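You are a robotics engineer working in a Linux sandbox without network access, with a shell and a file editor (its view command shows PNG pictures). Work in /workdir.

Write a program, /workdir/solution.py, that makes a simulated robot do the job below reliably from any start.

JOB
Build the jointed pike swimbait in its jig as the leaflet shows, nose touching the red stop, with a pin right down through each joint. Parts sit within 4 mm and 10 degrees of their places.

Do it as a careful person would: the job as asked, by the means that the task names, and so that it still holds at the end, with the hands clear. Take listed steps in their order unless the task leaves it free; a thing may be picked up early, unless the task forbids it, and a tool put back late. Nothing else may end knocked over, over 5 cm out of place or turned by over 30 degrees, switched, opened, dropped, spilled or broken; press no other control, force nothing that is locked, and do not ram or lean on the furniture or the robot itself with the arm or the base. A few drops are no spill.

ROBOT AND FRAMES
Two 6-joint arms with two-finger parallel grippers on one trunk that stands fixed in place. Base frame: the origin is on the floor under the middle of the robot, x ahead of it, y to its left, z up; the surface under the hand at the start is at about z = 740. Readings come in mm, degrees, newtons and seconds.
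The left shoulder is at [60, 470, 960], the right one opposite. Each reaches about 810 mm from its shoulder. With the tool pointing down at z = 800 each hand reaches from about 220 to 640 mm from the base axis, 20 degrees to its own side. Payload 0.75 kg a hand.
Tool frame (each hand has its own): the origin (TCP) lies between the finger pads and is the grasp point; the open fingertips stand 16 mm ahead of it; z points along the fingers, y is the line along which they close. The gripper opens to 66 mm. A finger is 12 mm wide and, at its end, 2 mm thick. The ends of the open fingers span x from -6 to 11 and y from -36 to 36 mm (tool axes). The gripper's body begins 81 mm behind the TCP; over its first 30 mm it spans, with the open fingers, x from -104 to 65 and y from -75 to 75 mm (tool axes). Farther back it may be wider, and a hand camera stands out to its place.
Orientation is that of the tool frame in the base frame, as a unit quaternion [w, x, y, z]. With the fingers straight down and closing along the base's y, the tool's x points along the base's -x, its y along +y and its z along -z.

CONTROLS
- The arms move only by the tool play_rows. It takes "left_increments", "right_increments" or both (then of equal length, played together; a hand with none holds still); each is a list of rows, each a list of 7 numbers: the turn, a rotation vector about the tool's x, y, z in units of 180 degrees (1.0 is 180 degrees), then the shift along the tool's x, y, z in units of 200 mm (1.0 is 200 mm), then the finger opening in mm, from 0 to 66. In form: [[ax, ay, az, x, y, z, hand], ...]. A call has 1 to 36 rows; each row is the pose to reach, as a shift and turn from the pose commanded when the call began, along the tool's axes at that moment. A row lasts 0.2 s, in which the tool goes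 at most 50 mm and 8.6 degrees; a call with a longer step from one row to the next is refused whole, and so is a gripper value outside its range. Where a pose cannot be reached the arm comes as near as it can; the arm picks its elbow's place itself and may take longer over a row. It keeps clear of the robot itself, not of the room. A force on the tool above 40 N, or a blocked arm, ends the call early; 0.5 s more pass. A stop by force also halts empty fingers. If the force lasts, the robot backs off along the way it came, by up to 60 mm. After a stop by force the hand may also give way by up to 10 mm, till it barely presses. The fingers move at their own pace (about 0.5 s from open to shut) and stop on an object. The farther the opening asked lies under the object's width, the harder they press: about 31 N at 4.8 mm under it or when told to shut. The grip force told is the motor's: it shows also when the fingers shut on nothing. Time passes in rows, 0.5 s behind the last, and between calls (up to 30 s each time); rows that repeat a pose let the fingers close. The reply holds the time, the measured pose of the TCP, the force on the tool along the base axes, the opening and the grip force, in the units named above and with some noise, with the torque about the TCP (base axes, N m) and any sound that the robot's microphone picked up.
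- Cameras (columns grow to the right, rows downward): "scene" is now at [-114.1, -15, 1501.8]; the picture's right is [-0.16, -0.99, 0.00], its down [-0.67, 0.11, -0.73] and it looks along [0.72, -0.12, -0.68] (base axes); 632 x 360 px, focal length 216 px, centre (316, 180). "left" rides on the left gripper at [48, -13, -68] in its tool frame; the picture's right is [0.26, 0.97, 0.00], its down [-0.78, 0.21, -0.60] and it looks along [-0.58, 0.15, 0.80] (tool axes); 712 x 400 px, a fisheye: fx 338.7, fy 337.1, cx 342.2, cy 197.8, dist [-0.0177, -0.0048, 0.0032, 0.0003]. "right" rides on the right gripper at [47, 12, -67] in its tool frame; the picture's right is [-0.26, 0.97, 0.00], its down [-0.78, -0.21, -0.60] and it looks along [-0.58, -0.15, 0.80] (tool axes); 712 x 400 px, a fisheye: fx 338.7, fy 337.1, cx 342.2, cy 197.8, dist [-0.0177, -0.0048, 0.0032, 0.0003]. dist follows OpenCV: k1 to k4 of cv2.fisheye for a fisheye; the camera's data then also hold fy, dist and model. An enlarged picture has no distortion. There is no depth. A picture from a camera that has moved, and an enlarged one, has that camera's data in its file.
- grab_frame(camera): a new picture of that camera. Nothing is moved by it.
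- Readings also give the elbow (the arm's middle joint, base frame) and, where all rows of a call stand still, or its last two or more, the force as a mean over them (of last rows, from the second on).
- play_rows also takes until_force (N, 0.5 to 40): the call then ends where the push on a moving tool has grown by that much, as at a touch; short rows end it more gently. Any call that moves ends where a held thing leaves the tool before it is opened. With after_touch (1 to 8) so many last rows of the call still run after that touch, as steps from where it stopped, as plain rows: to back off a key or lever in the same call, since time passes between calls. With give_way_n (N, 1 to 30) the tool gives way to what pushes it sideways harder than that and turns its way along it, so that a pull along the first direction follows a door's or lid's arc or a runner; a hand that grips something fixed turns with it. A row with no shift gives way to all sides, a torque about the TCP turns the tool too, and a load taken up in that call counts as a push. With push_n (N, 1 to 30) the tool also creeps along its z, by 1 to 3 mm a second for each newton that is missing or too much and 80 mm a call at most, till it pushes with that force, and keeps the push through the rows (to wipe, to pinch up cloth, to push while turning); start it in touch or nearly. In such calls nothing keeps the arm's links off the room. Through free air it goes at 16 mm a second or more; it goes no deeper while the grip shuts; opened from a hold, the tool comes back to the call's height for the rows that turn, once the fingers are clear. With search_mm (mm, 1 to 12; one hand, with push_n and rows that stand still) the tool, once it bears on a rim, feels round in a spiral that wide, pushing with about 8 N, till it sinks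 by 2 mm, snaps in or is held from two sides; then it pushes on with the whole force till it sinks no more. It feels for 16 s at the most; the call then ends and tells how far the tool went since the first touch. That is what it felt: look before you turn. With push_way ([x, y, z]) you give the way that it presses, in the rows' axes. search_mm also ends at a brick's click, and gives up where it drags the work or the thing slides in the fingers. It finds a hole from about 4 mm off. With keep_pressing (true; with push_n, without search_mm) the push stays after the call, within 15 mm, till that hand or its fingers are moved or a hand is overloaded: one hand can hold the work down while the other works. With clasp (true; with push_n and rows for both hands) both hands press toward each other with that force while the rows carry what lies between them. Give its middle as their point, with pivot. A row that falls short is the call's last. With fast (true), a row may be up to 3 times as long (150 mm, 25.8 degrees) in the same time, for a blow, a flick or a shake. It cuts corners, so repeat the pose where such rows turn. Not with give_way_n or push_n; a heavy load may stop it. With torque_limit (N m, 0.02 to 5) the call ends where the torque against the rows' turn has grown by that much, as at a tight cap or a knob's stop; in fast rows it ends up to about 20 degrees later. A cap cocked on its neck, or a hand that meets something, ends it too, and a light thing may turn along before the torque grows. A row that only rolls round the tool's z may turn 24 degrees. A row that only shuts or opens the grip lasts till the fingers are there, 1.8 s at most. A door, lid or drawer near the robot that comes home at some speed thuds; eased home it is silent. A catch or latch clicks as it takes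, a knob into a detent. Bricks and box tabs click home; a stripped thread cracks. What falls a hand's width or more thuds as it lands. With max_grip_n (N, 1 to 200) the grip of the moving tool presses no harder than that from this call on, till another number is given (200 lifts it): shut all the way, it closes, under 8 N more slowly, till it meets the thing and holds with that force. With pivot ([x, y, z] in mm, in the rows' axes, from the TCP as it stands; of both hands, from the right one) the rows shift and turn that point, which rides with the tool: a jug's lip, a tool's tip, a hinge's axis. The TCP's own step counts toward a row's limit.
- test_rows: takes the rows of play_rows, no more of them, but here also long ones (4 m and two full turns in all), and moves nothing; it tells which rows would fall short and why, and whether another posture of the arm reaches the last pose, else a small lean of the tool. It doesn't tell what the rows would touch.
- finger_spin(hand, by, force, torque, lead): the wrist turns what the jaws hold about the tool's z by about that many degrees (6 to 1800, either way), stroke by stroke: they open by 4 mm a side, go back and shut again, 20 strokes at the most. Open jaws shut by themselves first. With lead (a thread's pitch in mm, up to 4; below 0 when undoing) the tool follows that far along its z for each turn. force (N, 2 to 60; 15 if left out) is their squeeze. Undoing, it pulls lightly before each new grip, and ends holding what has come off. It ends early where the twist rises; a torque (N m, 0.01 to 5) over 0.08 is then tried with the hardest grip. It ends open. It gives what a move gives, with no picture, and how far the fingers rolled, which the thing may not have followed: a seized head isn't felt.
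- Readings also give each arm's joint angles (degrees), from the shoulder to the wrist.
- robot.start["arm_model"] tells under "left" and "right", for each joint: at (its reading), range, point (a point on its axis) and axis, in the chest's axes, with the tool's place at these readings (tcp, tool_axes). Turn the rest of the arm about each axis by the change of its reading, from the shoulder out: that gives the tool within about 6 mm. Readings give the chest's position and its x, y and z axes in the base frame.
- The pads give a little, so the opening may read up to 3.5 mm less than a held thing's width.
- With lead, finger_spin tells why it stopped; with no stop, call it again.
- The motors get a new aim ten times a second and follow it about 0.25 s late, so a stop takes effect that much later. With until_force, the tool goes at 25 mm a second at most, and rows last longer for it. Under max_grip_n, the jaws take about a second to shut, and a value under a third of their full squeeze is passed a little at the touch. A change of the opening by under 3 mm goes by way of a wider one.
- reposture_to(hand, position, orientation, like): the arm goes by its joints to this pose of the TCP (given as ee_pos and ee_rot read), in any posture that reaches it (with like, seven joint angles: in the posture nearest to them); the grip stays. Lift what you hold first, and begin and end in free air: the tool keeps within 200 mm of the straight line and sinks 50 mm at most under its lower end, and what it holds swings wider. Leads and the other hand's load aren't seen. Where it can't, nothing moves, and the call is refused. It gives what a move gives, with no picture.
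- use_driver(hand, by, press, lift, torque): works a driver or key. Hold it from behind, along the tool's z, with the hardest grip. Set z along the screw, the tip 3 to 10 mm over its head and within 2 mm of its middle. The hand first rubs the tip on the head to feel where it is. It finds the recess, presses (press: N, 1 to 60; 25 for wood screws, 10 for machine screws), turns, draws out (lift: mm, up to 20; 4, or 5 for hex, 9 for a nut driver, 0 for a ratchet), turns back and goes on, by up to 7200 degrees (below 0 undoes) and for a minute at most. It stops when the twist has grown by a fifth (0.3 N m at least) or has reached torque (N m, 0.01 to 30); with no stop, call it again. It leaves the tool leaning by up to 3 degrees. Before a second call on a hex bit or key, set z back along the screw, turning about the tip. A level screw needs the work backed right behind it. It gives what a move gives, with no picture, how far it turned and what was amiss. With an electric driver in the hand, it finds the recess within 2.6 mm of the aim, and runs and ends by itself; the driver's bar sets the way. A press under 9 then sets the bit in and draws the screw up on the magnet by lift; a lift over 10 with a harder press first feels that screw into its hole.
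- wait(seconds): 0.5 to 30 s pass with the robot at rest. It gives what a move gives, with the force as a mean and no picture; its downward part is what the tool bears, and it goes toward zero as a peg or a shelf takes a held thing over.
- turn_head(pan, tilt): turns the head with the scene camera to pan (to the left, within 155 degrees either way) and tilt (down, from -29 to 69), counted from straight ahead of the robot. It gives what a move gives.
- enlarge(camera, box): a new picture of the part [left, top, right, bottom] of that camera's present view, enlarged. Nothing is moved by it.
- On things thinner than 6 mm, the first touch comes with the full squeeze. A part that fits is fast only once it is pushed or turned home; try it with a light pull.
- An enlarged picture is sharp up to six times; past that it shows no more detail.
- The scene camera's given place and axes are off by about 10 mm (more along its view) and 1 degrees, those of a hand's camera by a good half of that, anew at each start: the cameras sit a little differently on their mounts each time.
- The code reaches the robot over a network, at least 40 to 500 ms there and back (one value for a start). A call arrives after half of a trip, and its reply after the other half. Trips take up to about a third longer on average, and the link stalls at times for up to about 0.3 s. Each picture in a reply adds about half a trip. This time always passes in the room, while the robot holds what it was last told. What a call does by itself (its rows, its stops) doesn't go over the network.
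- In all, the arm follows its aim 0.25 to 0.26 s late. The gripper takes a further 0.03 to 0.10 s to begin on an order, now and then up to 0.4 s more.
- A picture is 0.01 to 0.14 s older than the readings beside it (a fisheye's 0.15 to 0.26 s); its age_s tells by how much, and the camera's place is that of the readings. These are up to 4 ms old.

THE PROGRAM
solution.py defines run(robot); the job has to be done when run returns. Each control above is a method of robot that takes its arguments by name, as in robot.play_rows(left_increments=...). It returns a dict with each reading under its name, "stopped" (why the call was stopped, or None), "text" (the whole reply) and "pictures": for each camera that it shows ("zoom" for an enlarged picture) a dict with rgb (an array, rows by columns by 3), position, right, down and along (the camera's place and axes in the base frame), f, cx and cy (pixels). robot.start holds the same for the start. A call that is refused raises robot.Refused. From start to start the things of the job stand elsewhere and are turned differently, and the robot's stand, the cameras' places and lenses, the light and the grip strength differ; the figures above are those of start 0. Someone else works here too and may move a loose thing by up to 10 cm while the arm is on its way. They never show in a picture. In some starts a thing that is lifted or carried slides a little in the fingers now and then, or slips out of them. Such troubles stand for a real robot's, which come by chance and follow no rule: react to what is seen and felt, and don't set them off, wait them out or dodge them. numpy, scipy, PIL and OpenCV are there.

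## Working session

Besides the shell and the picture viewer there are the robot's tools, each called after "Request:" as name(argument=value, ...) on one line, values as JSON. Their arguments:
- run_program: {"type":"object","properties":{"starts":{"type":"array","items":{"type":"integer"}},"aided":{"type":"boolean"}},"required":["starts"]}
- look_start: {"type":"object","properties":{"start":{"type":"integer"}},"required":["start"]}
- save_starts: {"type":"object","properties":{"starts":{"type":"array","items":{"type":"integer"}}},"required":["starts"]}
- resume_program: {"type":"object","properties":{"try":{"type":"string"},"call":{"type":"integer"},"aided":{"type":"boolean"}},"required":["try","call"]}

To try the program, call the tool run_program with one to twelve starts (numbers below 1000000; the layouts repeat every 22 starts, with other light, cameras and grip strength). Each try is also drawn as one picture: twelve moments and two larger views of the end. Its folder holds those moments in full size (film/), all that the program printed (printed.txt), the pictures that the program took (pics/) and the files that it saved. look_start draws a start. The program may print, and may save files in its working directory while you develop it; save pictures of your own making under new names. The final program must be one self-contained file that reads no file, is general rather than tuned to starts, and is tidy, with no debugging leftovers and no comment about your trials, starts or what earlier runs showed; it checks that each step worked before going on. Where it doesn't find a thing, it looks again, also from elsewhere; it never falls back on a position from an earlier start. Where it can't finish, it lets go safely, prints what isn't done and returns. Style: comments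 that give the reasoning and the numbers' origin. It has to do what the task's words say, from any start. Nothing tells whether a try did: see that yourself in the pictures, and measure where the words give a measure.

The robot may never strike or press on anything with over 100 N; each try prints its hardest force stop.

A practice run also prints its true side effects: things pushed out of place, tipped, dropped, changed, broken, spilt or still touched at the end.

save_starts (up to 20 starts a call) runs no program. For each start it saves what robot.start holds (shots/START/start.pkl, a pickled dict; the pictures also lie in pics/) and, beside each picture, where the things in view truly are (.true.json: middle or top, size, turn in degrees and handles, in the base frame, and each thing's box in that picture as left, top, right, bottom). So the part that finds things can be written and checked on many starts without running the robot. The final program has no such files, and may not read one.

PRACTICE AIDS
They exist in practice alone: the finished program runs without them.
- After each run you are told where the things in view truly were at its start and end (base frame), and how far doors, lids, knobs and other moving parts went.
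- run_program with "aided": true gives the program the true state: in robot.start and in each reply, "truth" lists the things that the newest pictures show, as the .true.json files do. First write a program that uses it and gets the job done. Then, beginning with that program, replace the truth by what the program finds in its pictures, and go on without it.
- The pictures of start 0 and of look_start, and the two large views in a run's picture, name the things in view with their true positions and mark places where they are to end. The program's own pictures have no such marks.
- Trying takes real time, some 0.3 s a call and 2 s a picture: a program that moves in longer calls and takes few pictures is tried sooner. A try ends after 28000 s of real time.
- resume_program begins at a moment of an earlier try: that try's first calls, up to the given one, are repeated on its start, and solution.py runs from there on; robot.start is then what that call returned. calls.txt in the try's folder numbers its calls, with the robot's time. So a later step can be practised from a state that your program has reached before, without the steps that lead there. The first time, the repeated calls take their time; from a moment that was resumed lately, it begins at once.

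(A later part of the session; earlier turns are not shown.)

```bash
cd /workdir && cat src/c_parts.py src/d_vision.py
```

```text
# ---------------------------------------------------------------------------------------------
# The kit, measured in close pictures. Each part's x runs from nose to tail and its z upward.
# ---------------------------------------------------------------------------------------------

EYE_X = 5.3  # the hole in a tongue, from the tongue's tip
HOLE_X = {'head': 67.0, 'chest': 55.5, 'belly': 50.5}  # the pin's hole over a fork
SEAT_Z = 40.5  # the floor of the recess round that hole, on which the pin's head comes to rest
PIN_HEAD, PIN_LENGTH = 6.0, 42.0
DORSAL_SLOT_X, BEAD_SLOT_X = 28.3, 47.1


def oval(half_width, top, bottom, floor=0.0):
    """A segment's cross-section: a superellipse of power 2.7 with a flat underside."""
    u, v = circle(0, 0, 1, 48).T
    u, v = np.sign(u) * abs(u) ** (2 / 2.7), np.sign(v) * abs(v) ** (2 / 2.7)
    return np.c_[half_width * u, np.maximum((top + bottom + (top - bottom) * v) / 2, floor)]


def segment_shape(name, sections):
    shape, end = Shape(), sections[-1][0]
    shape.loft([ring(oval(*section), 0, x) for x, *section in sections])
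    if name != 'head':
        shape.box(0, 15, -5.2, 5.2, 13, 26.9)
        shape.cut(circle(EYE_X, 0, 2.65), 2, 12, 28)
    if name == 'tail':
        shape.cut(rectangle(DORSAL_SLOT_X - 7.7, DORSAL_SLOT_X + 7.7, -2.36, 2.36), 2, 26, 50)
        shape.cut(rectangle(BEAD_SLOT_X - 3.8, BEAD_SLOT_X + 3.8, -3.85, 3.85), 2, 11.3, 50)
        shape.cut(rectangle(BEAD_SLOT_X, end + 1, -1.78, 1.78), 2, 11.3, 50)
    else:
        shape.cut(rectangle(HOLE_X[name] - 5.8, end + 1, 12, 28), 1, -20, 20)
        shape.cut(circle(HOLE_X[name], 0, 4.15), 2, SEAT_Z, 50)
        shape.cut(circle(HOLE_X[name], 0, 2.05), 2, 3, SEAT_Z)
    return shape.done()


def rod(stations):
    return [ring(circle(0, 0, radius), 2, z) for z, radius in stations]


def pin_shape():
    """Its origin is on top of the head."""
    shape = Shape(0.7)
    shape.loft(rod([(-PIN_HEAD, 3.4), (0.5 - PIN_HEAD, 3.6), (-0.5, 3.6), (0, 3.4)]))
    shape.loft(rod([(6 - PIN_LENGTH, 1.75), (-PIN_HEAD, 1.75)]), rims=())
    shape.loft(rod([(-PIN_LENGTH, 0.4), (3.2 - PIN_LENGTH, 1.9), (6 - PIN_LENGTH, 1.75)]), rims=(0,))  # the barbed point
    return shape.done()


def tail_fin_shape():
    """Its origin is in the middle of the bead."""
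    shape = Shape()
    shape.loft(rod([(-10.3, 1.75), (-9.85, 2.8), (-8.8, 3.25), (8.8, 3.25), (9.85, 2.8), (10.3, 1.75)]), rims=(1, 4))
    shape.box(2, 10, -1.2, 1.2, -9, 9)
    shape.prism([[10, -8.4], [25.3, -10.5], [41.3, 0], [25.3, 10.5], [10, 8.4]], 1, -1.84, 1.84)
    lobe = np.array([[25.3, 0], [41.3, 0], [56.3, 17.6], [56.3, 19.8], [53.9, 22.1], [25.3, 10.5]])
    for side in (-1, 1):
        shape.prism(lobe * [1, side], 1, -1.84, 1.84)
    return shape.done()


def dorsal_fin_shape():
    """Its origin is where the tab meets the blade."""
    shape = Shape()
    shape.box(-7.3, 7.3, -1.6, 1.6, -15, 0)
    shape.prism([[-10.6, 0], [3.1, 16.6], [9.8, 20.4], [12.1, 19.4], [14.3, 11.4], [12.8, 0]], 1, -1.75, 1.75)
    return shape.done()


SHAPES = {
    'head': segment_shape('head', [(0, 4.15, 17.0, 9.95), (7.9, 8.05, 21.7, 4.6), (19.9, 10.35, 26.45, 0.4),
                                   (33.8, 12.4, 32.4, -2.5), (53.6, 13.65, 39.95, -2.2), (73.5, 14.05, 43.2, -2.1)]),
    'chest': segment_shape('chest', [(14.9, 14.0, 43.05, -2.2), (38, 13.9, 44.8, -2.6), (62, 14.0, 45.15, -2.2)]),
    'belly': segment_shape('belly', [(14.9, 14.0, 44.85, -2.4), (35, 13.5, 44.3, -2.4), (57, 12.6, 42.7, -2.4)]),
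    'tail': segment_shape('tail', [(15, 12.5, 42.6, -2.3), (36, 10.8, 37.6, -2.3), (56, 8.0, 32.5, 4.5, 7.3)]),
    'pin': pin_shape(),
    'tail fin': tail_fin_shape(),
    'dorsal fin': dorsal_fin_shape(),
}
SEGMENTS = ('head', 'chest', 'belly', 'tail')

# The bench is the board with all that is fixed to it. Its origin is on the floor of the jig's
# channel at the face of the red stop, its x runs along the channel and its y away from the robot.
TABLE_Z, BOARD_Z, CHANNEL_Z = 740.0, 751.4, 768.7
BOARD = (-213.0, 467.0, -75.4, 165.2)
HOLDERS = {'pin 1': (317.3, 75.2, 23.5), 'pin 2': (352.3, 75.2, 23.5), 'pin 3': (387.3, 75.2, 23.5),
           'tail fin': (77, 114.5, 4.5), 'dorsal fin': (197.5, 115, 7)}


def bench_shape():
    shape, foot = Shape(2.5), BOARD_Z - CHANNEL_Z
    shape.box(-13.8, 272, -35, 35, foot, 0)
    shape.box(-11.4, 0, -23.9, 23.9, 0, 21.6)
    for side in (-1, 1):
        rail = np.array([[14.9, 0], [24.3, 0], [24.3, 9], [16.8, 9], [14.9, 5.5]])
        shape.prism(rail * [side, 1], 0, 0, 237)
    shape.box(299.2, 405.4, 63.1, 87.4, foot, -1.1)  # the pins' rack
    shape.box(64.2, 85.1, 103.5, 127.5, foot, 4.6)  # the tail fin's holder
    shape.box(180.9, 213.1, 103.5, 127.5, foot, 0.7)  # the dorsal fin's holder
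    shape.spacing = 8
    shape.box(*BOARD, foot - 1.5, foot)  # of the board, only the blue mat's edge shows well
    return shape.done()


def plain_box(*bounds):
    shape = Shape(1000)
    shape.box(*bounds)
    return shape.done()


def finger_shape(side):
    """A finger in the tool's frame with the gripper shut; only the edges of its last 40 mm are used."""
    def section(z, x0, x1, inner, outer):
        return ring(rectangle(x0, x1, side * inner, side * outer), 2, z)

    shape, tip, root = Shape(), section(16, -2.4, 7.7, 0, 1), section(-25, -17.2, 15.5, 4.1, 20)
    shape.add_solid([tip, root])
    shape.add_solid([root, section(-32, -19.7, 22.5, 4.1, 23), section(-41, -22, 26.5, 4.1, 25),
                     section(-53, -23, 21.5, 5.1, 26)])
    shape.add_edge(tip)
    for a, b in zip(tip, root):
        shape.add_edge([a, b])
    shape.done()
    for x in (-7.2, 5.9):  # the rim of the opening in its inner face
        shape.add_edge([[1.2, side * 1.85, -2.4], [x, side * 4.1, -25]])
    return shape


BENCH = bench_shape()
FINGERS = {side: finger_shape(side) for side in (-1, 1)}


# ---------------------------------------------------------------------------------------------
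# Vision: things and cameras are moved till the shapes' outlines lie on the pictures' edges.
# ---------------------------------------------------------------------------------------------


def slack(place, angle, axes=np.eye(3), lever=np.zeros(3)):
    """The covariance of a pose that may be off by so many mm and degrees (one number or three each).
    lever leads from the point about which it turns to its pivot."""
    both = block_diag(axes, axes)
    both[:3, 3:] = np.cross(axes.T, lever).T
    return both @ np.diag(np.r_[np.ones(3) * place, np.radians(np.ones(3) * angle)] ** 2) @ both.T


class Thing:
    def __init__(self, shape, frame, doubt=slack(0.1, 0.1)):
        self.shape, self.pose, self.doubt = shape, frame, doubt
        self.pivot = shape.centre

    @property
    def centre(self):
        return carry(self.pose, self.pivot)

    def hides(self, points, eye):
        back = inverse(self.pose)
        return self.shape.hides(carry(back, points), carry(back, eye))

    def distance(self, points):
        return self.shape.distance(carry(inverse(self.pose), points))


class View:
    """A picture with its lens. The pose's axes are the picture's right, down and along."""

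    def __init__(self, picture):
        self.rgb = np.asarray(picture['rgb'], np.uint8)
        self.size = np.array(self.rgb.shape[1::-1])
        self.focal = np.array([picture['f'], picture.get('fy') or picture['f']], float)
        self.middle = np.array([picture['cx'], picture['cy']], float) - 0.5
        self.bend = picture['dist'] if picture.get('model') == 'fisheye' else None
        axes = np.array([picture['right'], picture['down'], picture['along']], float).T
        self.pose = pose(picture['position'], Rotation.from_matrix(axes).as_matrix())
        self.pivot, self.doubt = np.zeros(3), slack(10, 1)
        self.riders = []  # (shape, pose in the camera's frame) of what is fixed to the camera
        # In logarithms a shadow changes the brightness alone, and a colour cast shifts all alike.
        red, green, blue = np.log(self.rgb.astype(np.float32) + 10).transpose(2, 0, 1)
        self.pyramid = [np.dstack([0.25 * (red + green + blue), green - red, (red + green) / 2 - blue])]
        self.fields = {}

    @property
    def centre(self):
        return place_of(self.pose)

    def pixels(self, points):
        local = (points - self.centre) @ axes_of(self.pose)
        if self.bend is None:
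            return self.focal * local[..., :2] / np.maximum(local[..., 2:], 1e-3) + self.middle
        off_axis = norm(local[..., :2])[..., None] + 1e-9
        angle = np.arctan2(off_axis, local[..., 2:])
        angle = angle * (1 + sum(k * angle ** (2 * i + 2) for i, k in enumerate(self.bend)))
        return self.focal * angle * local[..., :2] / off_axis + self.middle

    def rays(self, pixels):
        flat = (np.asarray(pixels, float) - self.middle) / self.focal
        if self.bend is None:
            local = unit(np.concatenate([flat, np.ones_like(flat[..., :1])], -1))
        else:
            angle = bent = norm(flat)[..., None]
            for _ in range(5):
                angle = bent / (1 + sum(k * angle ** (2 * i + 2) for i, k in enumerate(self.bend)))
            local = np.concatenate([unit(flat) * np.sin(angle), np.cos(angle)], -1)
        return local @ axes_of(self.pose).T

    def on_level(self, pixels, height):
        rays = self.rays(pixels)
        return self.centre + rays * (height - self.centre[2]) / np.minimum(rays[..., 2:], -1e-3)

    def shows(self, points, border=3):
        pixels = self.pixels(points)
        return np.all((pixels > border) & (pixels < self.size - 1 - border), -1)

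    def pixel_mm(self, point):
        return norm(point - self.centre) / self.focal[0]

    def box_round(self, point, width):
        """The part of this picture that shows a field so many mm wide round a point."""
        half = min(width / 2 / self.pixel_mm(point), self.size[1] / 2 - 1)
        middle = np.clip(self.pixels(point), half, self.size - half)
        return [int(n) for n in (*(middle - half), *(middle + half))]

    def level(self, index):
        while len(self.pyramid) <= index:
            self.pyramid.append(cv2.pyrDown(self.pyramid[-1]))
        return self.pyramid[index]

    def field(self, index):
        """The edges as two channels, cos and sin of twice their angle, so that either sign counts."""
        if index not in self.fields:
            dx, dy = (cv2.Sobel(self.level(index), cv2.CV_32F, *order, scale=0.25) for order in ((1, 0), (0, 1)))
            xx, yy, xy = (dx * dx).sum(2), (dy * dy).sum(2), (dx * dy).sum(2)
            sharp = np.dstack([xx - yy, 2 * xy]) / (xx + yy + 0.15 ** 2)[..., None]
            self.fields[index] = cv2.GaussianBlur(sharp, (0, 0), 0.8)
        return self.fields[index]

    def unhidden(self, points, others):
        seen = self.shows(points)
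        for other in [*others, *(Thing(shape, self.pose @ at) for shape, at in self.riders)]:
            if seen.any():
                seen[seen] = ~other.hides(points[seen], self.centre)
        return seen

    def outline(self, thing, others=()):
        """The thing's outline as far as this picture shows it: points and the ways across them."""
        points, across = thing.shape.outline(carry(inverse(thing.pose), self.centre))
        points, across = carry(thing.pose, points), across @ axes_of(thing.pose).T
        seen = self.unhidden(points, [other for other in dict.fromkeys(others) if other is not thing])
        return points[seen], across[seen]

    def cover(self, thing):
        """The pixels that the thing's solids cover."""
        mask = np.zeros(self.size[::-1], np.uint8)
        pixels = np.clip(self.pixels(carry(thing.pose, thing.shape.corners)), -1e4, 1e4)
        return cv2.fillConvexPoly(mask, cv2.convexHull(np.int32(pixels.round())), 1) > 0

    def edges_near(self, points, across, index, count=8):
        """Looks across an outline in a picture halved index times. Gives the mm in a pixel at each
        point, and for each pixel up to count away where an edge peaks and how sure it is (0 to 1)."""
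        middle = self.pixels(points)
        way = self.pixels(points + 0.1 * across) - middle
        pixel_mm = 0.1 * 2 ** index / norm(way)
        steps = np.arange(-count - 2, count + 3)
        line = middle[:, None] / 2 ** index + steps[:, None] * unit(way)[:, None]
        beside = unit(way)[:, None, ::-1] * [1, -1]
        colours = sum(cv2.remap(self.level(index), np.float32(line + k * beside), None, cv2.INTER_LINEAR,
                                borderMode=cv2.BORDER_REPLICATE) for k in (-1, 0, 1)) / 3
        change = norm(colours[:, 2:] - colours[:, :-2])
        before, here, after = change[:, :-2], change[:, 1:-1], change[:, 2:]
        peak = (here >= before) & (here > after)
        offsets = steps[2:-2] + peak * 0.5 * (after - before) / (2 * here - before - after + 1e-9)
        # A step of 0.1 in the logarithm is a faint edge; grain stays well below that.
        return pixel_mm, offsets, peak * here ** 2 / (here ** 2 + 0.1 ** 2)

    def match(self, thing, others=(), within=0.35):
        """The share of the thing's visible outline that has an edge within so many mm, and its length."""
        points, across = self.outline(thing, others)
        if len(points) < 5:
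            return 0.0, 0.0
        index = max(0, int(np.log2(within / self.pixel_mm(points.mean(0)) / 1.5)))
        pixel_mm, offsets, sure = self.edges_near(points, across, index, 5)
        width = np.maximum(within / pixel_mm, 0.8)[:, None]
        return (sure * np.exp(-0.5 * (offsets / width) ** 2)).max(1).mean(), len(points) * thing.shape.spacing


def match(views, things, others=()):
    """The share of the things' outlines that lies on edges, over all views."""
    shares, lengths = np.transpose([view.match(thing, others) for view in views for thing in things])
    return shares @ lengths / (lengths.sum() + 5)


def beliefs(*items):
    return {item: (item.pose, item.doubt) for item in items}


def fit(views, things, free, reach, obstacles=()):
    """Moves some things and views so that the things' outlines lie on the edges of all views. free
    holds for each of them the pose and covariance believed so far; reach is the first error in mm."""
    slots = {item: slice(6 * i, 6 * i + 6) for i, item in enumerate(free)}
    stiffness = block_diag(*(np.linalg.inv(doubt) for _, doubt in free.values()))
    finest = min(view.pixel_mm(things[0].centre) for view in views)
    rounds = max(0, int(np.ceil(np.log2(reach / 4 / finest))))
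    for halvings in [rounds, *range(rounds, -1, -1), 0]:
        parts = []
        for view, thing in itertools.product(views, things):
            points, across = view.outline(thing, [*things, *obstacles])
            if len(points) < 5:
                continue
            index = max(0, int(round(np.log2(finest * 2 ** halvings / view.pixel_mm(points.mean(0))))))
            pixel_mm, offsets, sure = view.edges_near(points, across, index)
            rows = np.zeros((len(points), len(stiffness)))
            for item, sign in ((thing, 1), (view, -1)):
                if item in slots:
                    rows[:, slots[item]] = sign * np.c_[across, np.cross(points - item.centre, across)]
            # An edge is good to about a pixel and the shapes to 0.2 mm, and such errors run alike
            # along some 6 mm of outline.
            weights = min(1, thing.shape.spacing / 6) / (1 + (0.2 / pixel_mm) ** 2)
            parts.append((rows / pixel_mm[:, None], offsets, sure, weights))
        if not parts:
            return
        rows, offsets, sure, weights = map(np.concatenate, zip(*parts))
        moved = np.concatenate([twist_between(guess, item.pose, item.pivot) for item, (guess, _) in free.items()])
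        step = np.zeros(len(moved))
        # Each point is drawn to the edges near it; the range narrows as the outline settles.
        for width in np.geomspace(3.5, 1.2, 10):
            pull = sure * np.exp(-0.5 * ((offsets - (rows @ step)[:, None]) / width) ** 2)
            total = pull.sum(1)
            aim = (pull * offsets).sum(1) / (total + 1e-9)
            weighted = rows.T * (weights * total / (total + 0.3))
            doubt = np.linalg.inv(weighted @ rows + stiffness)
            step = doubt @ (weighted @ aim - stiffness @ moved)
        for item, slot in slots.items():
            item.pose, item.doubt = twisted(item.pose, step[slot], item.centre), doubt[slot, slot]


def slide(view, things, reach, obstacles=(), rolls=(0,), scales=(1,)):
    """Slides, rolls and scales the things' outline over the picture, up to reach mm. Gives the
    motion in the room, as a pose, that takes them to the best place, and its score."""
    points, across = map(np.vstack, zip(*(view.outline(t, [*things, *obstacles]) for t in things)))
    if len(points) < 5:
        return np.eye(4), 0.0
    centre = points.mean(0)
    grain = max(0.4, min(norm(points - centre).mean() / 30, reach / 8))
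    index = max(0, int(round(np.log2(grain / view.pixel_mm(centre)))))
    margin = int(reach / view.pixel_mm(centre) / 2 ** index) + 1
    field, sight = view.field(index), unit(centre - view.centre)
    # Of two places that match alike, as along a rail, the nearer one wins.
    favour = 1 - 0.15 * np.add.outer(*[np.linspace(-1, 1, 2 * margin + 1) ** 2] * 2)
    best = (-np.inf, None, None)
    for roll, scale in itertools.product(rolls, scales):
        motion = shifted(turned_about(np.eye(4), turn(sight, roll), centre), (centre - view.centre) * (1 / scale - 1))
        pixels = view.pixels(carry(motion, points))
        u, v = unit(view.pixels(carry(motion, points + 0.1 * across)) - pixels).T
        cells = np.round(pixels / 2 ** index).astype(int)
        low, high = cells.min(0), cells.max(0) + 1
        stamp = np.zeros((*(high - low)[::-1], 2), np.float32)
        np.add.at(stamp, tuple((cells - low).T[::-1]), np.c_[u * u - v * v, 2 * u * v])
        window = cv2.warpAffine(field, np.c_[np.eye(2), margin - low], tuple(int(n) for n in high - low + 2 * margin))
        _, score, _, at = cv2.minMaxLoc(cv2.matchTemplate(window, stamp, cv2.TM_CCORR) * favour)
        if score > best[0]:
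            best = (score, motion, (np.array(at) - margin) * 2 ** index)
    score, motion, offset = best
    swing = spin(np.cross(sight, view.rays(view.pixels(centre) + offset)))
    return turned_about(motion, swing, view.centre), score / len(points)
```

```bash
cd /workdir && cat src/a_geometry.py src/b_shape.py dev/dbg.py
```

```text
import collections
import contextlib
import itertools

import cv2
import numpy as np
from scipy.linalg import block_diag
from scipy.spatial import ConvexHull
from scipy.spatial.distance import cdist
from scipy.spatial.transform import Rotation

# ---------------------------------------------------------------------------------------------
# Poses are 4 x 4 matrices, or stacks of them. Lengths are mm; angles are degrees, except in
# rotation vectors. A twist is a shift and a rotation vector, both along the room's axes.
# ---------------------------------------------------------------------------------------------

X, Y, Z = np.eye(3)


def norm(vectors):
    return np.linalg.norm(vectors, axis=-1)


def unit(vectors):
    vectors = np.asarray(vectors, float)
    return vectors / (norm(vectors)[..., None] + 1e-12)


def pose(place=(0, 0, 0), axes=np.eye(3)):
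    result = np.zeros(np.broadcast_shapes(np.shape(place)[:-1], np.shape(axes)[:-2]) + (4, 4))
    result[..., :3, :3], result[..., :3, 3], result[..., 3, 3] = axes, place, 1
    return result


def place_of(frame):
    return frame[..., :3, 3]


def axes_of(frame):
    return frame[..., :3, :3]


def turn(axis, degrees):
    """The rotation about a unit axis, as a 3 x 3 matrix."""
    x, y, z = axis
    cross = np.array([[0, -z, y], [z, 0, -x], [-y, x, 0]])
    angle = np.radians(degrees)[..., None, None]
    return np.eye(3) + np.sin(angle) * cross + (1 - np.cos(angle)) * (cross @ cross)


def spin(vectors):
    return Rotation.from_rotvec(np.reshape(vectors, (-1, 3))).as_matrix().reshape(np.shape(vectors) + (3,))


def rotation_vector(frame):
    return Rotation.from_matrix(axes_of(frame)).as_rotvec()


def angle_between(a, b):
    cosine = (np.sum(axes_of(a) * axes_of(b), (-1, -2)) - 1) / 2
    return np.degrees(np.arccos(np.clip(cosine, -1, 1)))


def angle_of(u, v):
    return np.degrees(np.arccos(np.clip(np.sum(unit(u) * unit(v), -1), -1, 1)))


def inverse(frame):
    return np.linalg.inv(frame)


def carry(frame, points):
    """The points, given in a frame, in the room. A stack of frames takes a list of points."""
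    points = np.asarray(points, float)
    place = place_of(frame) if points.ndim == 1 else place_of(frame)[..., None, :]
    return points @ np.swapaxes(axes_of(frame), -1, -2) + place


def shifted(frame, offset):
    return pose(place_of(frame) + offset, axes_of(frame))


def turned_about(frame, rotation, centre):
    arm = (place_of(frame) - centre)[..., None]
    return pose(centre + (rotation @ arm)[..., 0], rotation @ axes_of(frame))


def twisted(frame, twist, centre):
    return shifted(turned_about(frame, spin(twist[..., 3:]), centre), twist[..., :3])


def twist_between(old, new, point=(0, 0, 0)):
    """The twist that takes one pose to another, about a point given in their own frame."""
    return np.r_[carry(new, point) - carry(old, point), rotation_vector(new @ inverse(old))]


def between(a, b, shares):
    """Poses on the straight way from a to b."""
    return twisted(a, np.asarray(shares)[..., None] * twist_between(a, b), place_of(a))


def grid(*values):
    """All combinations of the values, one flat array for each."""
    return [column.ravel() for column in np.meshgrid(*values, indexing='ij')]

# ---------------------------------------------------------------------------------------------
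# Shapes: convex solids less convex cuts. A shape tells which of its edges a camera sees.
# ---------------------------------------------------------------------------------------------


def planes_of(points):
    """The faces of the points' hull as rows [normal, offset]; inside, every row gives < 0."""
    planes = ConvexHull(np.reshape(points, (-1, 3))).equations
    return planes[np.unique(planes.round(4) + 0.0, axis=0, return_index=True)[1]]


def span(planes, starts, ends):
    """The shares of the way from start to end at which each line enters and leaves a solid."""
    first = starts @ planes[:, :3].T + planes[:, 3]
    fall = first - (ends @ planes[:, :3].T + planes[:, 3])
    share = first / np.where(np.abs(fall) < 1e-9, 1e-9, fall)
    inward = fall > -1e-9
    return np.where(inward, share, 0).max(1), np.where(inward, 1, share).min(1)


def circle(u, v, radius, corners=24):
    angles = np.linspace(0, 2 * np.pi, corners, endpoint=False)
    return np.c_[u + radius * np.cos(angles), v + radius * np.sin(angles)]


def rectangle(u0, u1, v0, v1):
    return np.array([[u0, v0], [u1, v0], [u1, v1], [u0, v1]], float)


def ring(outline, axis, level):
    """A flat outline, given in the two other coordinates, set at a level of an axis (0 to 2)."""
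    return np.insert(np.asarray(outline, float), axis, level, axis=1)


class Shape:
    SKIN = 0.25  # mm by which solids shrink in the test of sight, so that an edge can't hide itself
    WAYS = unit([way for way in itertools.product((-1, 0, 1), repeat=3) if any(way)])

    def __init__(self, spacing=1.0):
        self.spacing = spacing
        self.solids, self.cuts, self.skins, self.corners = [], [], [], []
        self.edges = np.zeros((0, 6))

    def dots(self, line, closed):
        """Evenly spaced points on a polyline, each with the line's direction there."""
        line = np.vstack([line, line[:1]]) if closed else np.asarray(line, float)
        run = np.r_[0, np.cumsum(norm(np.diff(line, axis=0)))]
        count = max(1, int(round(run[-1] / self.spacing)))
        at = (np.arange(count) + 0.5) * run[-1] / count
        piece = np.searchsorted(run, at) - 1
        along = unit(line[piece + 1] - line[piece])
        return np.c_[line[piece] + along * (at - run[piece])[:, None], along]

    def add_edge(self, line, closed=False):
        self.edges = np.vstack([self.edges, self.dots(line, closed)])

    def add_solid(self, points):
        self.solids.append(planes_of(points))
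        self.corners.append(np.reshape(points, (-1, 3)))

    def block(self, near, far):
        """A convex solid with sharp edges between two rings."""
        self.add_solid([near, far])
        self.add_edge(near, True)
        self.add_edge(far, True)
        for a, b in zip(near, far):
            self.add_edge([a, b])

    def prism(self, outline, axis, low, high):
        self.block(ring(outline, axis, low), ring(outline, axis, high))

    def box(self, x0, x1, y0, y1, z0, z1):
        self.prism(rectangle(x0, x1, y0, y1), 2, z0, z1)

    def loft(self, rings, rims=(0, -1)):
        """A convex solid with a smooth skin over some rings; those in rims are sharp edges."""
        rings = np.asarray(rings, float)
        self.add_solid(rings)
        for index in rims:
            self.add_edge(rings[index], True)
        for a, b in zip(rings[:-1], rings[1:]):
            count = max(1, int(round(norm(b - a).mean() / self.spacing)))
            points = a + (b - a) * ((np.arange(count) + 0.5) / count)[:, None, None]
            normals = unit(np.cross(np.roll(points, -1, 1) - np.roll(points, 1, 1), b - a))
            self.skins.append(np.concatenate([points, normals], 2))

    def cut(self, outline, axis, low, high):
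        """Takes a prism out of the solids given so far."""
        near, far = ring(outline, axis, low), ring(outline, axis, high)
        self.cuts.append(planes_of([near, far]))
        self.add_edge(near, True)
        self.add_edge(far, True)
        self.add_rims(self.dots(near, True), far[0] - near[0])
        if len(outline) < 12:  # else it stands for a round hole
            for a, b, following in zip(near, far, np.roll(near, -1, 0)):
                self.add_edge([a, b])
                self.add_rims(self.dots([a, b], False), following - a)

    def add_rims(self, dots, sweep):
        """Adds the edges where a wall, swept from a line of dots, comes out through a solid's skin."""
        starts = [dots[:, :3] + step * dots[:, 3:] for step in (-0.05, 0.05)]
        for solid in self.solids:
            (enter0, leave0), (enter1, leave1) = (span(solid, s, s + sweep) for s in starts)
            for share0, share1 in ((enter0, enter1), (leave0, leave1)):
                a, b = starts[0] + share0[:, None] * sweep, starts[1] + share1[:, None] * sweep
                hit = (enter0 < leave0) & (enter1 < leave1) & (share0 > 0) & (share0 < 1) & (norm(b - a) < 0.15)
                self.edges = np.vstack([self.edges, np.c_[(a + b) / 2, unit(b - a)][hit]])

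    @staticmethod
    def depth_in(pieces, points):
        """How deep each point lies in any of the convex pieces; outside it is negative."""
        depth = np.full(points.shape[:-1], -np.inf)
        for planes in pieces:
            depth = np.maximum(depth, -(points @ planes[:, :3].T + planes[:, 3]).max(-1))
        return depth

    def holds(self, points):
        return (self.depth_in(self.solids, points) > -1e-3) & (self.depth_in(self.cuts, points) < 0)

    def done(self):
        """Drops the seams: round a true edge, the part fills neither all, half nor none of a circle."""
        along = self.edges[:, 3:]
        first = unit(np.cross(along, [0.31, 0.57, 0.76]))
        round_it = circle(0, 0, 0.35, 20)
        probes = (self.edges[:, None, :3] + round_it[:, :1] * first[:, None]
                  + round_it[:, 1:] * np.cross(along, first)[:, None])
        filled = self.holds(probes).sum(1)
        self.edges = self.edges[(filled > 1) & (filled < 19) & (abs(filled - 10) > 1)]
        self.reaches = np.array([(corners @ self.WAYS.T).max(0) for corners in self.corners])
        self.corners = np.vstack(self.corners)
        self.surface = np.vstack([self.edges[::3, :3], *(skin[::3, ::3, :3].reshape(-1, 3) for skin in self.skins)])
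        self.low, self.high = self.corners.min(0), self.corners.max(0)
        self.centre = (self.low + self.high) / 2
        self.radius = norm(self.corners - self.centre).max()
        return self

    def distance(self, points):
        """A lower bound on each point's distance: each solid counts as cut flat in 26 directions."""
        along = np.float32(points @ self.WAYS.T)
        return np.min([(along - np.float32(reach)).max(-1) for reach in self.reaches], 0)

    def hides(self, points, eye):
        """Whether the shape lies between each point and the eye."""
        hidden = np.zeros(len(points), bool)
        sight = eye - points
        nearest = np.clip(np.sum((self.centre - points) * sight, 1) / np.sum(sight ** 2, 1), 0, 1)
        close = norm(points + nearest[:, None] * sight - self.centre) < self.radius
        points, margin = points[close], np.array([0, 0, 0, self.SKIN])
        gaps = [span(cut - margin, points, eye[None]) for cut in self.cuts]
        for solid in self.solids:
            enter, leave = span(solid + margin, points, eye[None])
            for share in [enter] + [end for _, end in gaps]:
                blocked = (share >= enter) & (share < leave)
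                for begin, end in gaps:
                    blocked &= (share < begin) | (share >= end)
                hidden[close] |= blocked
        return hidden

    def outline(self, eye):
        """Points on edges and on the skins' horizons, each with the way across it as seen from the eye."""
        points, sight = [self.edges[:, :3]], unit(self.edges[:, :3] - eye)
        across = [np.cross(sight, self.edges[:, 3:])]
        for skin in self.skins:
            facing = np.sum((skin[..., :3] - eye) * skin[..., 3:], -1)
            following = np.roll(facing, -1, 1)
            flips = facing * following < 0
            share = (facing[flips] / (facing[flips] - following[flips]))[:, None]
            horizon = skin[flips] * (1 - share) + np.roll(skin, -1, 1)[flips] * share
            horizon = horizon[self.depth_in(self.cuts, horizon[:, :3]) < 0]
            points.append(horizon[:, :3])
            across.append(horizon[:, 3:])
        points, across = np.vstack(points), np.vstack(across)
        # An edge that points at the eye has no direction in the picture.
        clear = norm(across) > 0.25
        points, across = points[clear], unit(across[clear])
        seen = ~self.hides(points, eye)
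        return points[seen], across[seen]

# ===== development trailer =====
import pickle, traceback, base64, zlib, os, time as _time, io as _io
np.set_printoptions(precision=1, suppress=True, linewidth=200)
class DBG: calls=0; job=None; n=0; pics=[]; out=None; resume=None; stop=None; verbose=False; truth={}
def note(*a):
    print('%4d %6.1f'%(DBG.calls,DBG.job.link.readings['time']),*a,file=DBG.out,flush=True)
def _b(P):
    if DBG.job.room is None: return place_of(P)
    P=inverse(DBG.job.room.bench.pose)@P; return '%s r%s'%(place_of(P),np.degrees(rotation_vector(P)))
def _name(t):
    return next((k for k,v in DBG.job.room.parts.items() if v is t),'?')
_call=Link.call
def call(self,control,**k):
    r=_call(self,control,**k); DBG.calls+=1
    for t in r.get('truth') or []:
        if 'yaw' in t: DBG.truth[t['name']+(str(int((t['centre'][1]+2000)//22)) if 'pin' in t['name'] else '')]=t
    if r.get('stopped') or 'sound' in r.get('text','') or 'heard' in r.get('text',''): note('REPLY',control,r.get('stopped'),[l for l in r['text'].splitlines() if not l.startswith(('left_','right_','chest','head','time'))])
    return r
Link.call=call
_picture=Link.picture
def picture(self,camera,box=None):
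    p=_picture(self,camera,box); DBG.pics.append(dict(p,rgb=cv2.imencode('.png',np.asarray(p['rgb'],np.uint8))[1],cam=camera,call=DBG.calls,truth=self.readings.get('truth'))); return p
Link.picture=picture
_vinit=View.__init__
def vinit(self,p): _vinit(self,p); self.index=len(DBG.pics)-1
View.__init__=vinit
def keep(view,tag):
    room=DBG.job.room
    if view.index>=0: DBG.pics[view.index].update(pose=view.pose,tag=tag,bench=room.bench.pose,parts={k:t.pose for k,t in room.parts.items()},riders=[at for _,at in view.riders],doubt=view.doubt)
def wrap(cls,name,before=None,after=None):
    f=getattr(cls,name)
    def g(self,*a,**k):
        m=before(self,*a,**k) if before else None
        r=f(self,*a,**k)
        if after: after(self,r,m,*a,**k)
        return r
    setattr(cls,name,g)
def _F(a): return 'F%s w%.1f g%.0f'%(np.array(a.link.readings[a.side+'_wrist_force']),a.width,a.link.readings[a.side+'_grasp_force'])
def _held(a): return (' held '+_b(a.held.pose)) if a.held else ''
def _miss(a,goal,point=(2.5,0,11)): return (carry(a.tool,point)-carry(goal,point))@axes_of(DBG.job.room.bench.pose)
wrap(Arm,'settle',lambda s,*a,**k:DBG.calls,lambda s,r,m,goal,point=(2.5,0,11),*a,**k:note('settle',s.side[0],r,DBG.calls-m,'miss',_miss(s,goal,point),_F(s)))
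wrap(Arm,'land',lambda s,*a,**k:DBG.calls,lambda s,r,m,goal,point,*a,**k:note('land',s.side[0],r,DBG.calls-m,'miss',_miss(s,goal,point),_F(s)))
wrap(Arm,'glide',None,lambda s,r,m,goal,*a,**k:note('   glide',s.side[0],'miss',_miss(s,goal),_F(s),_held(s)))
wrap(Arm,'sink',lambda s,*a,**k:DBG.calls,lambda s,r,m,goal,point=PADS,*a,**k:note('sink',s.side[0],r,DBG.calls-m,'miss',_miss(s,goal,point),_F(s)))
wrap(Arm,'set_fingers',None,lambda s,r,m,*a,**k:note('fingers',s.side[0],_F(s)))
wrap(Arm,'find_mount',None,lambda s,r,m,*a,**k:note('mount',s.side[0],r,place_of(s.mount)))
wrap(Hands,'travel',None,lambda s,r,m,a,goal:note('travel',a.side[0],_b(goal),'miss',_miss(a,goal),'q',a.joints(a.reading).round(),_F(a)))
wrap(Hands,'align',lambda s,v,*a,**k:v.pose,lambda s,r,m,v,reach,*a,**k:(note('   align pic',v.index,'reach %.0f score %.2f'%(reach,r),'moved',twist_between(m,v.pose,[0,0,120])*[1,1,1,57,57,57]),keep(v,'align')))
wrap(Hands,'track',lambda s,v,p,*a,**k:p.pose,lambda s,r,m,vs,p,*a,**k:(note('track',_name(p),'pics',[v.index for v in vs],'%.2f'%r,_b(p.pose),'moved',twist_between(m,p.pose,p.pivot)*[1,1,1,57,57,57]),[keep(v,'track') for v in vs]))
wrap(Hands,'survey',None,lambda s,r,m,*a,**k:note('survey',*['%s %s;'%(n,_b(s.room.parts[n].pose)) for n in SEGMENTS if n in s.room.parts]))
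wrap(Hands,'take',lambda s,n,arm,g,tool,*a,**k:note('take',n,arm.side,'at',g.point,'tilt %.0f'%angle_of(tool[:3,2],-Z),'camera','up' if tool[2,0]>0 else 'down'),lambda s,r,m,*a,**k:r or note('NOT TAKEN'))
wrap(Hands,'measure_grip',lambda s,a,vs:a.held.pose,lambda s,r,m,a,vs:(note('grip',_name(a.held),'pics',[v.index for v in vs],'%.2f'%r,'moved (tool axes)',(twist_between(m,a.held.pose,a.grasp.point).reshape(2,3)@axes_of(a.tool)).ravel()*[1,1,1,57,57,57]),[keep(v,'grip') for v in vs]))
wrap(Job,'slide_home',None,lambda s,r,m,n,a,p:note('HOME',n,'misfit %.1f'%(s.misfit(n) if n!='head' else 0),*[_b(s.room.parts[k].pose) for k in s.built if k in SEGMENTS]))
_review=Job.review
def review(s,vs,*o):
    _review(s,vs,*o); DBG.views=vs; [keep(v,'review') for v in vs]; S=[s.room.parts[k] for k in s.built if k in SEGMENTS]
    if S and not o: note('review',[v.index for v in vs],'%.2f'%match(vs,S,s.room.things),*['%s'%s.on_bench(k,SHAPES[k].centre) for k in s.built if k in SEGMENTS],'nose %.1f'%s.nose_gap())
Job.review=review
def _sighted(s,r,m,name,arm,*a,**k):
    vs=DBG.views; B=axes_of(s.room.bench.pose)
    note('SIGHT',name,r,[v.index for v in vs],'tip',s.tip_of(name)@B,'axis',np.degrees(arm.held.pose[:3,2]@B)[:2],'host',_b(s.room.parts[s.host_of(name)].pose),['%.2f'%v.match(t,s.room.things)[0] for t in (arm.held,s.room.parts[s.host_of(name)]) for v in vs]); [keep(v,'sight') for v in vs]
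wrap(Job,'proud',None,lambda s,r,m,n,vs:(note('PROUD',n,r if r is None else round(r,1),[v.index for v in vs],'%.2f'%match(vs,[s.room.parts[n]],s.room.things),_b(s.room.parts[n].pose)),[keep(v,'proud') for v in vs]))
wrap(Job,'press',lambda s,n:note('PRESS',n))
wrap(Job,'true_up',lambda s,n,**k:note('TRUE_UP',n,k))
wrap(Job,'inspect',None,lambda s,r,m:_truth())
wrap(Job,'finish',lambda s:checkpoint(s,'finish'))
wrap(Arm,'draw_out',lambda s,*a,**k:DBG.calls,lambda s,r,m,*a,**k:note('draw_out',r,DBG.calls-m,_F(s)))
wrap(Job,'sight',None,_sighted)
wrap(Arm,'play',None,lambda s,r,m,*a,**k:DBG.verbose and note('        play',s.side[0],_F(s)))
DBG.moves=[]
def _played(s,r,m,*a,**k):
    R=s.link.readings; DBG.moves.append(dict(call=DBG.calls,side=s.side,c0=m[0],r0=m[1],c=s.joints(s.command),r=s.joints(s.reading),taken=s.taken,bias=s.bias,tool=s.tool,F=R[s.side+'_wrist_force'],M=R[s.side+'_torque']))
wrap(Arm,'play',lambda s,*a,**k:(s.joints(s.command),s.joints(s.reading)),_played)
wrap(Arm,'nudge',lambda s,sh,p,*a,**k:carry(s.tool,p),lambda s,r,m,sh,p,*a,**k:DBG.verbose and note('      nudge',sh,'got',carry(s.tool,p)-m,_F(s)))
class _P(pickle.Pickler):
    def persistent_id(self,o):
        if isinstance(o,Link): return 'link'
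        if o is BENCH: return 'bench'
        if isinstance(o,Shape): return next(('shape '+k for k,v in SHAPES.items() if v is o),None)
        if isinstance(o,type) and o.__name__ in('Job','Arm','Room','Thing','View','Shape','Grasp'): return 'class '+o.__name__
    def reducer_override(self,o):
        if isinstance(o,(Job,Arm,Room,Thing,View,Shape)):
            d=dict(o.__dict__)
            if isinstance(o,View): d.update(rgb=None,pyramid=None,fields={})
            return (object.__new__,(type(o),),d)
        return NotImplemented
def checkpoint(job,tag):
    f=_io.BytesIO(); _P(f).dump(job); open('state_%d.pkl'%DBG.calls,'wb').write(f.getvalue()); note('=== CHECKPOINT',tag)
def _truth():
    T=DBG.truth; j=T.get('swimbait jig')
    if j: note('TRUTH',*['%s %s y%.0f t%.0f;'%(k.replace('pike ','')[:9],np.array([j['centre'][1]+129-t['centre'][1],t['centre'][0]-j['centre'][0],t['centre'][2]-769]).round(1),(t['yaw']-j['yaw']+180)%360-180,t['tilt']) for k,t in T.items() if k.startswith(('pike','hinge','tail','dorsal')) and abs(t['centre'][0]-j['centre'][0])<30])
def _step(s,name):
    checkpoint(s,name+' real %.0f cpu %.0f'%(_time.time()-DBG.t0,_time.process_time())); _truth()
    if DBG.stop==name: raise SystemError('stop')
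wrap(Job,'step',_step,None)
_tinit=Trouble.__init__
def tinit(self,*a): _tinit(self,*a); note('TROUBLE',*a)
Trouble.__init__=tinit
def run(robot):
    DBG.out=open('log.txt','w')
    if DBG.resume:
        link=Link(robot)
        class U(pickle.Unpickler):
            def persistent_load(self,k): return link if k=='link' else BENCH if k=='bench' else SHAPES[k[6:]] if k.startswith('shape') else globals()[k[6:]]
        DBG.calls,blob=DBG.resume; DBG.job=U(_io.BytesIO(zlib.decompress(base64.b64decode(blob)))).load()
    else: DBG.job=Job(robot)
    for a in DBG.job.arms: a.__dict__.setdefault('landings',0); a.__dict__.setdefault('grasp',None)
    t0=DBG.t0=_time.time()
    try: DBG.job.work()
    except SystemError as e: note('STOP',e); print('STOP',e)
    except Exception: note(traceback.format_exc()); print(traceback.format_exc()[-300:])
    finally:
        checkpoint(DBG.job,'end'); _truth(); note('real %.0f s, %d pictures'%(_time.time()-t0,len(DBG.pics))); pickle.dump(DBG.pics,open('pics.pkl','wb')); pickle.dump(DBG.moves,open('moves.pkl','wb'))
```

```bash
cd /workdir && ls; ls tries 2>/dev/null | tail -5; cat dev/lg.sh dev/sm.sh
```

```text
dev
pics
runs
shots
solution.py
src
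start0
tr.py
#!/bin/bash
# dev/lg.sh RUN from to [extra grep -v pattern]
awk -v a=$2 -v b=$3 '($1+0>=a && $1+0<=b) || $1+0==0' /workdir/runs/$1/log.txt | grep -v "align pic\|^    \+[a-z~^]\|^  File\|${4:-zzzz}" | cut -c1-${W:-175}
#!/bin/bash
# dev/sm.sh RUN [pattern] : summary
grep "CHECKPOINT\|TROUBLE\|PRESS\|TRUE_UP\|NOT TAKEN\|real .* pictures${2:+\\|$2}" /workdir/runs/$1/log.txt | sed 's/=== CHECKPOINT/==/; s/real [0-9]* cpu.*//; s/  */ /g; s/\[ /[/g' | awk '{$2=""; print}' | cut -c1-${W:-110} | tr '\n' '|'; echo
```

```bash
cd /workdir && ls runs | tail -8; for s in 26 30; do dev/sm.sh 027_start$s; done; grep -n "finish" runs/027_start26/log.txt runs/027_start30/log.txt
```

```text
026_start5
026_start6
026_start7
026_start9
027_start22
027_start26
027_start28
027_start30
21  == head|48  == chest|79  == pin 1|122  == belly|150  == pin 2|205  == tail|237  == pin 3|275  == tail fin|339  PRESS tail fin|339  TROUBLE no hand can get at the tail fin in the jig|339  == dorsal fin|377  == finish|386  TRUE_UP belly {'centred': True}|421  == end|421  real 1082 s, 98 pictures|
21  == head|57  == chest|86  TRUE_UP chest {}|102  TRUE_UP chest {}|120  == pin 1|162  == belly|192  == pin 2|239  == tail|300  == pin 3|335  == tail fin|401  == dorsal fin|467  == finish|475  TRUE_UP tail {'centred': True}|477  TROUBLE no free way for the right arm|478  == finish|486  TRUE_UP tail {'centred': True}|519  == end|519  real 1288 s, 113 pictures|
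runs/027_start26/log.txt:395: 377  555.1 === CHECKPOINT finish
runs/027_start30/log.txt:460: 467  687.3 === CHECKPOINT finish
runs/027_start30/log.txt:478: 478  711.2 === CHECKPOINT finish
```

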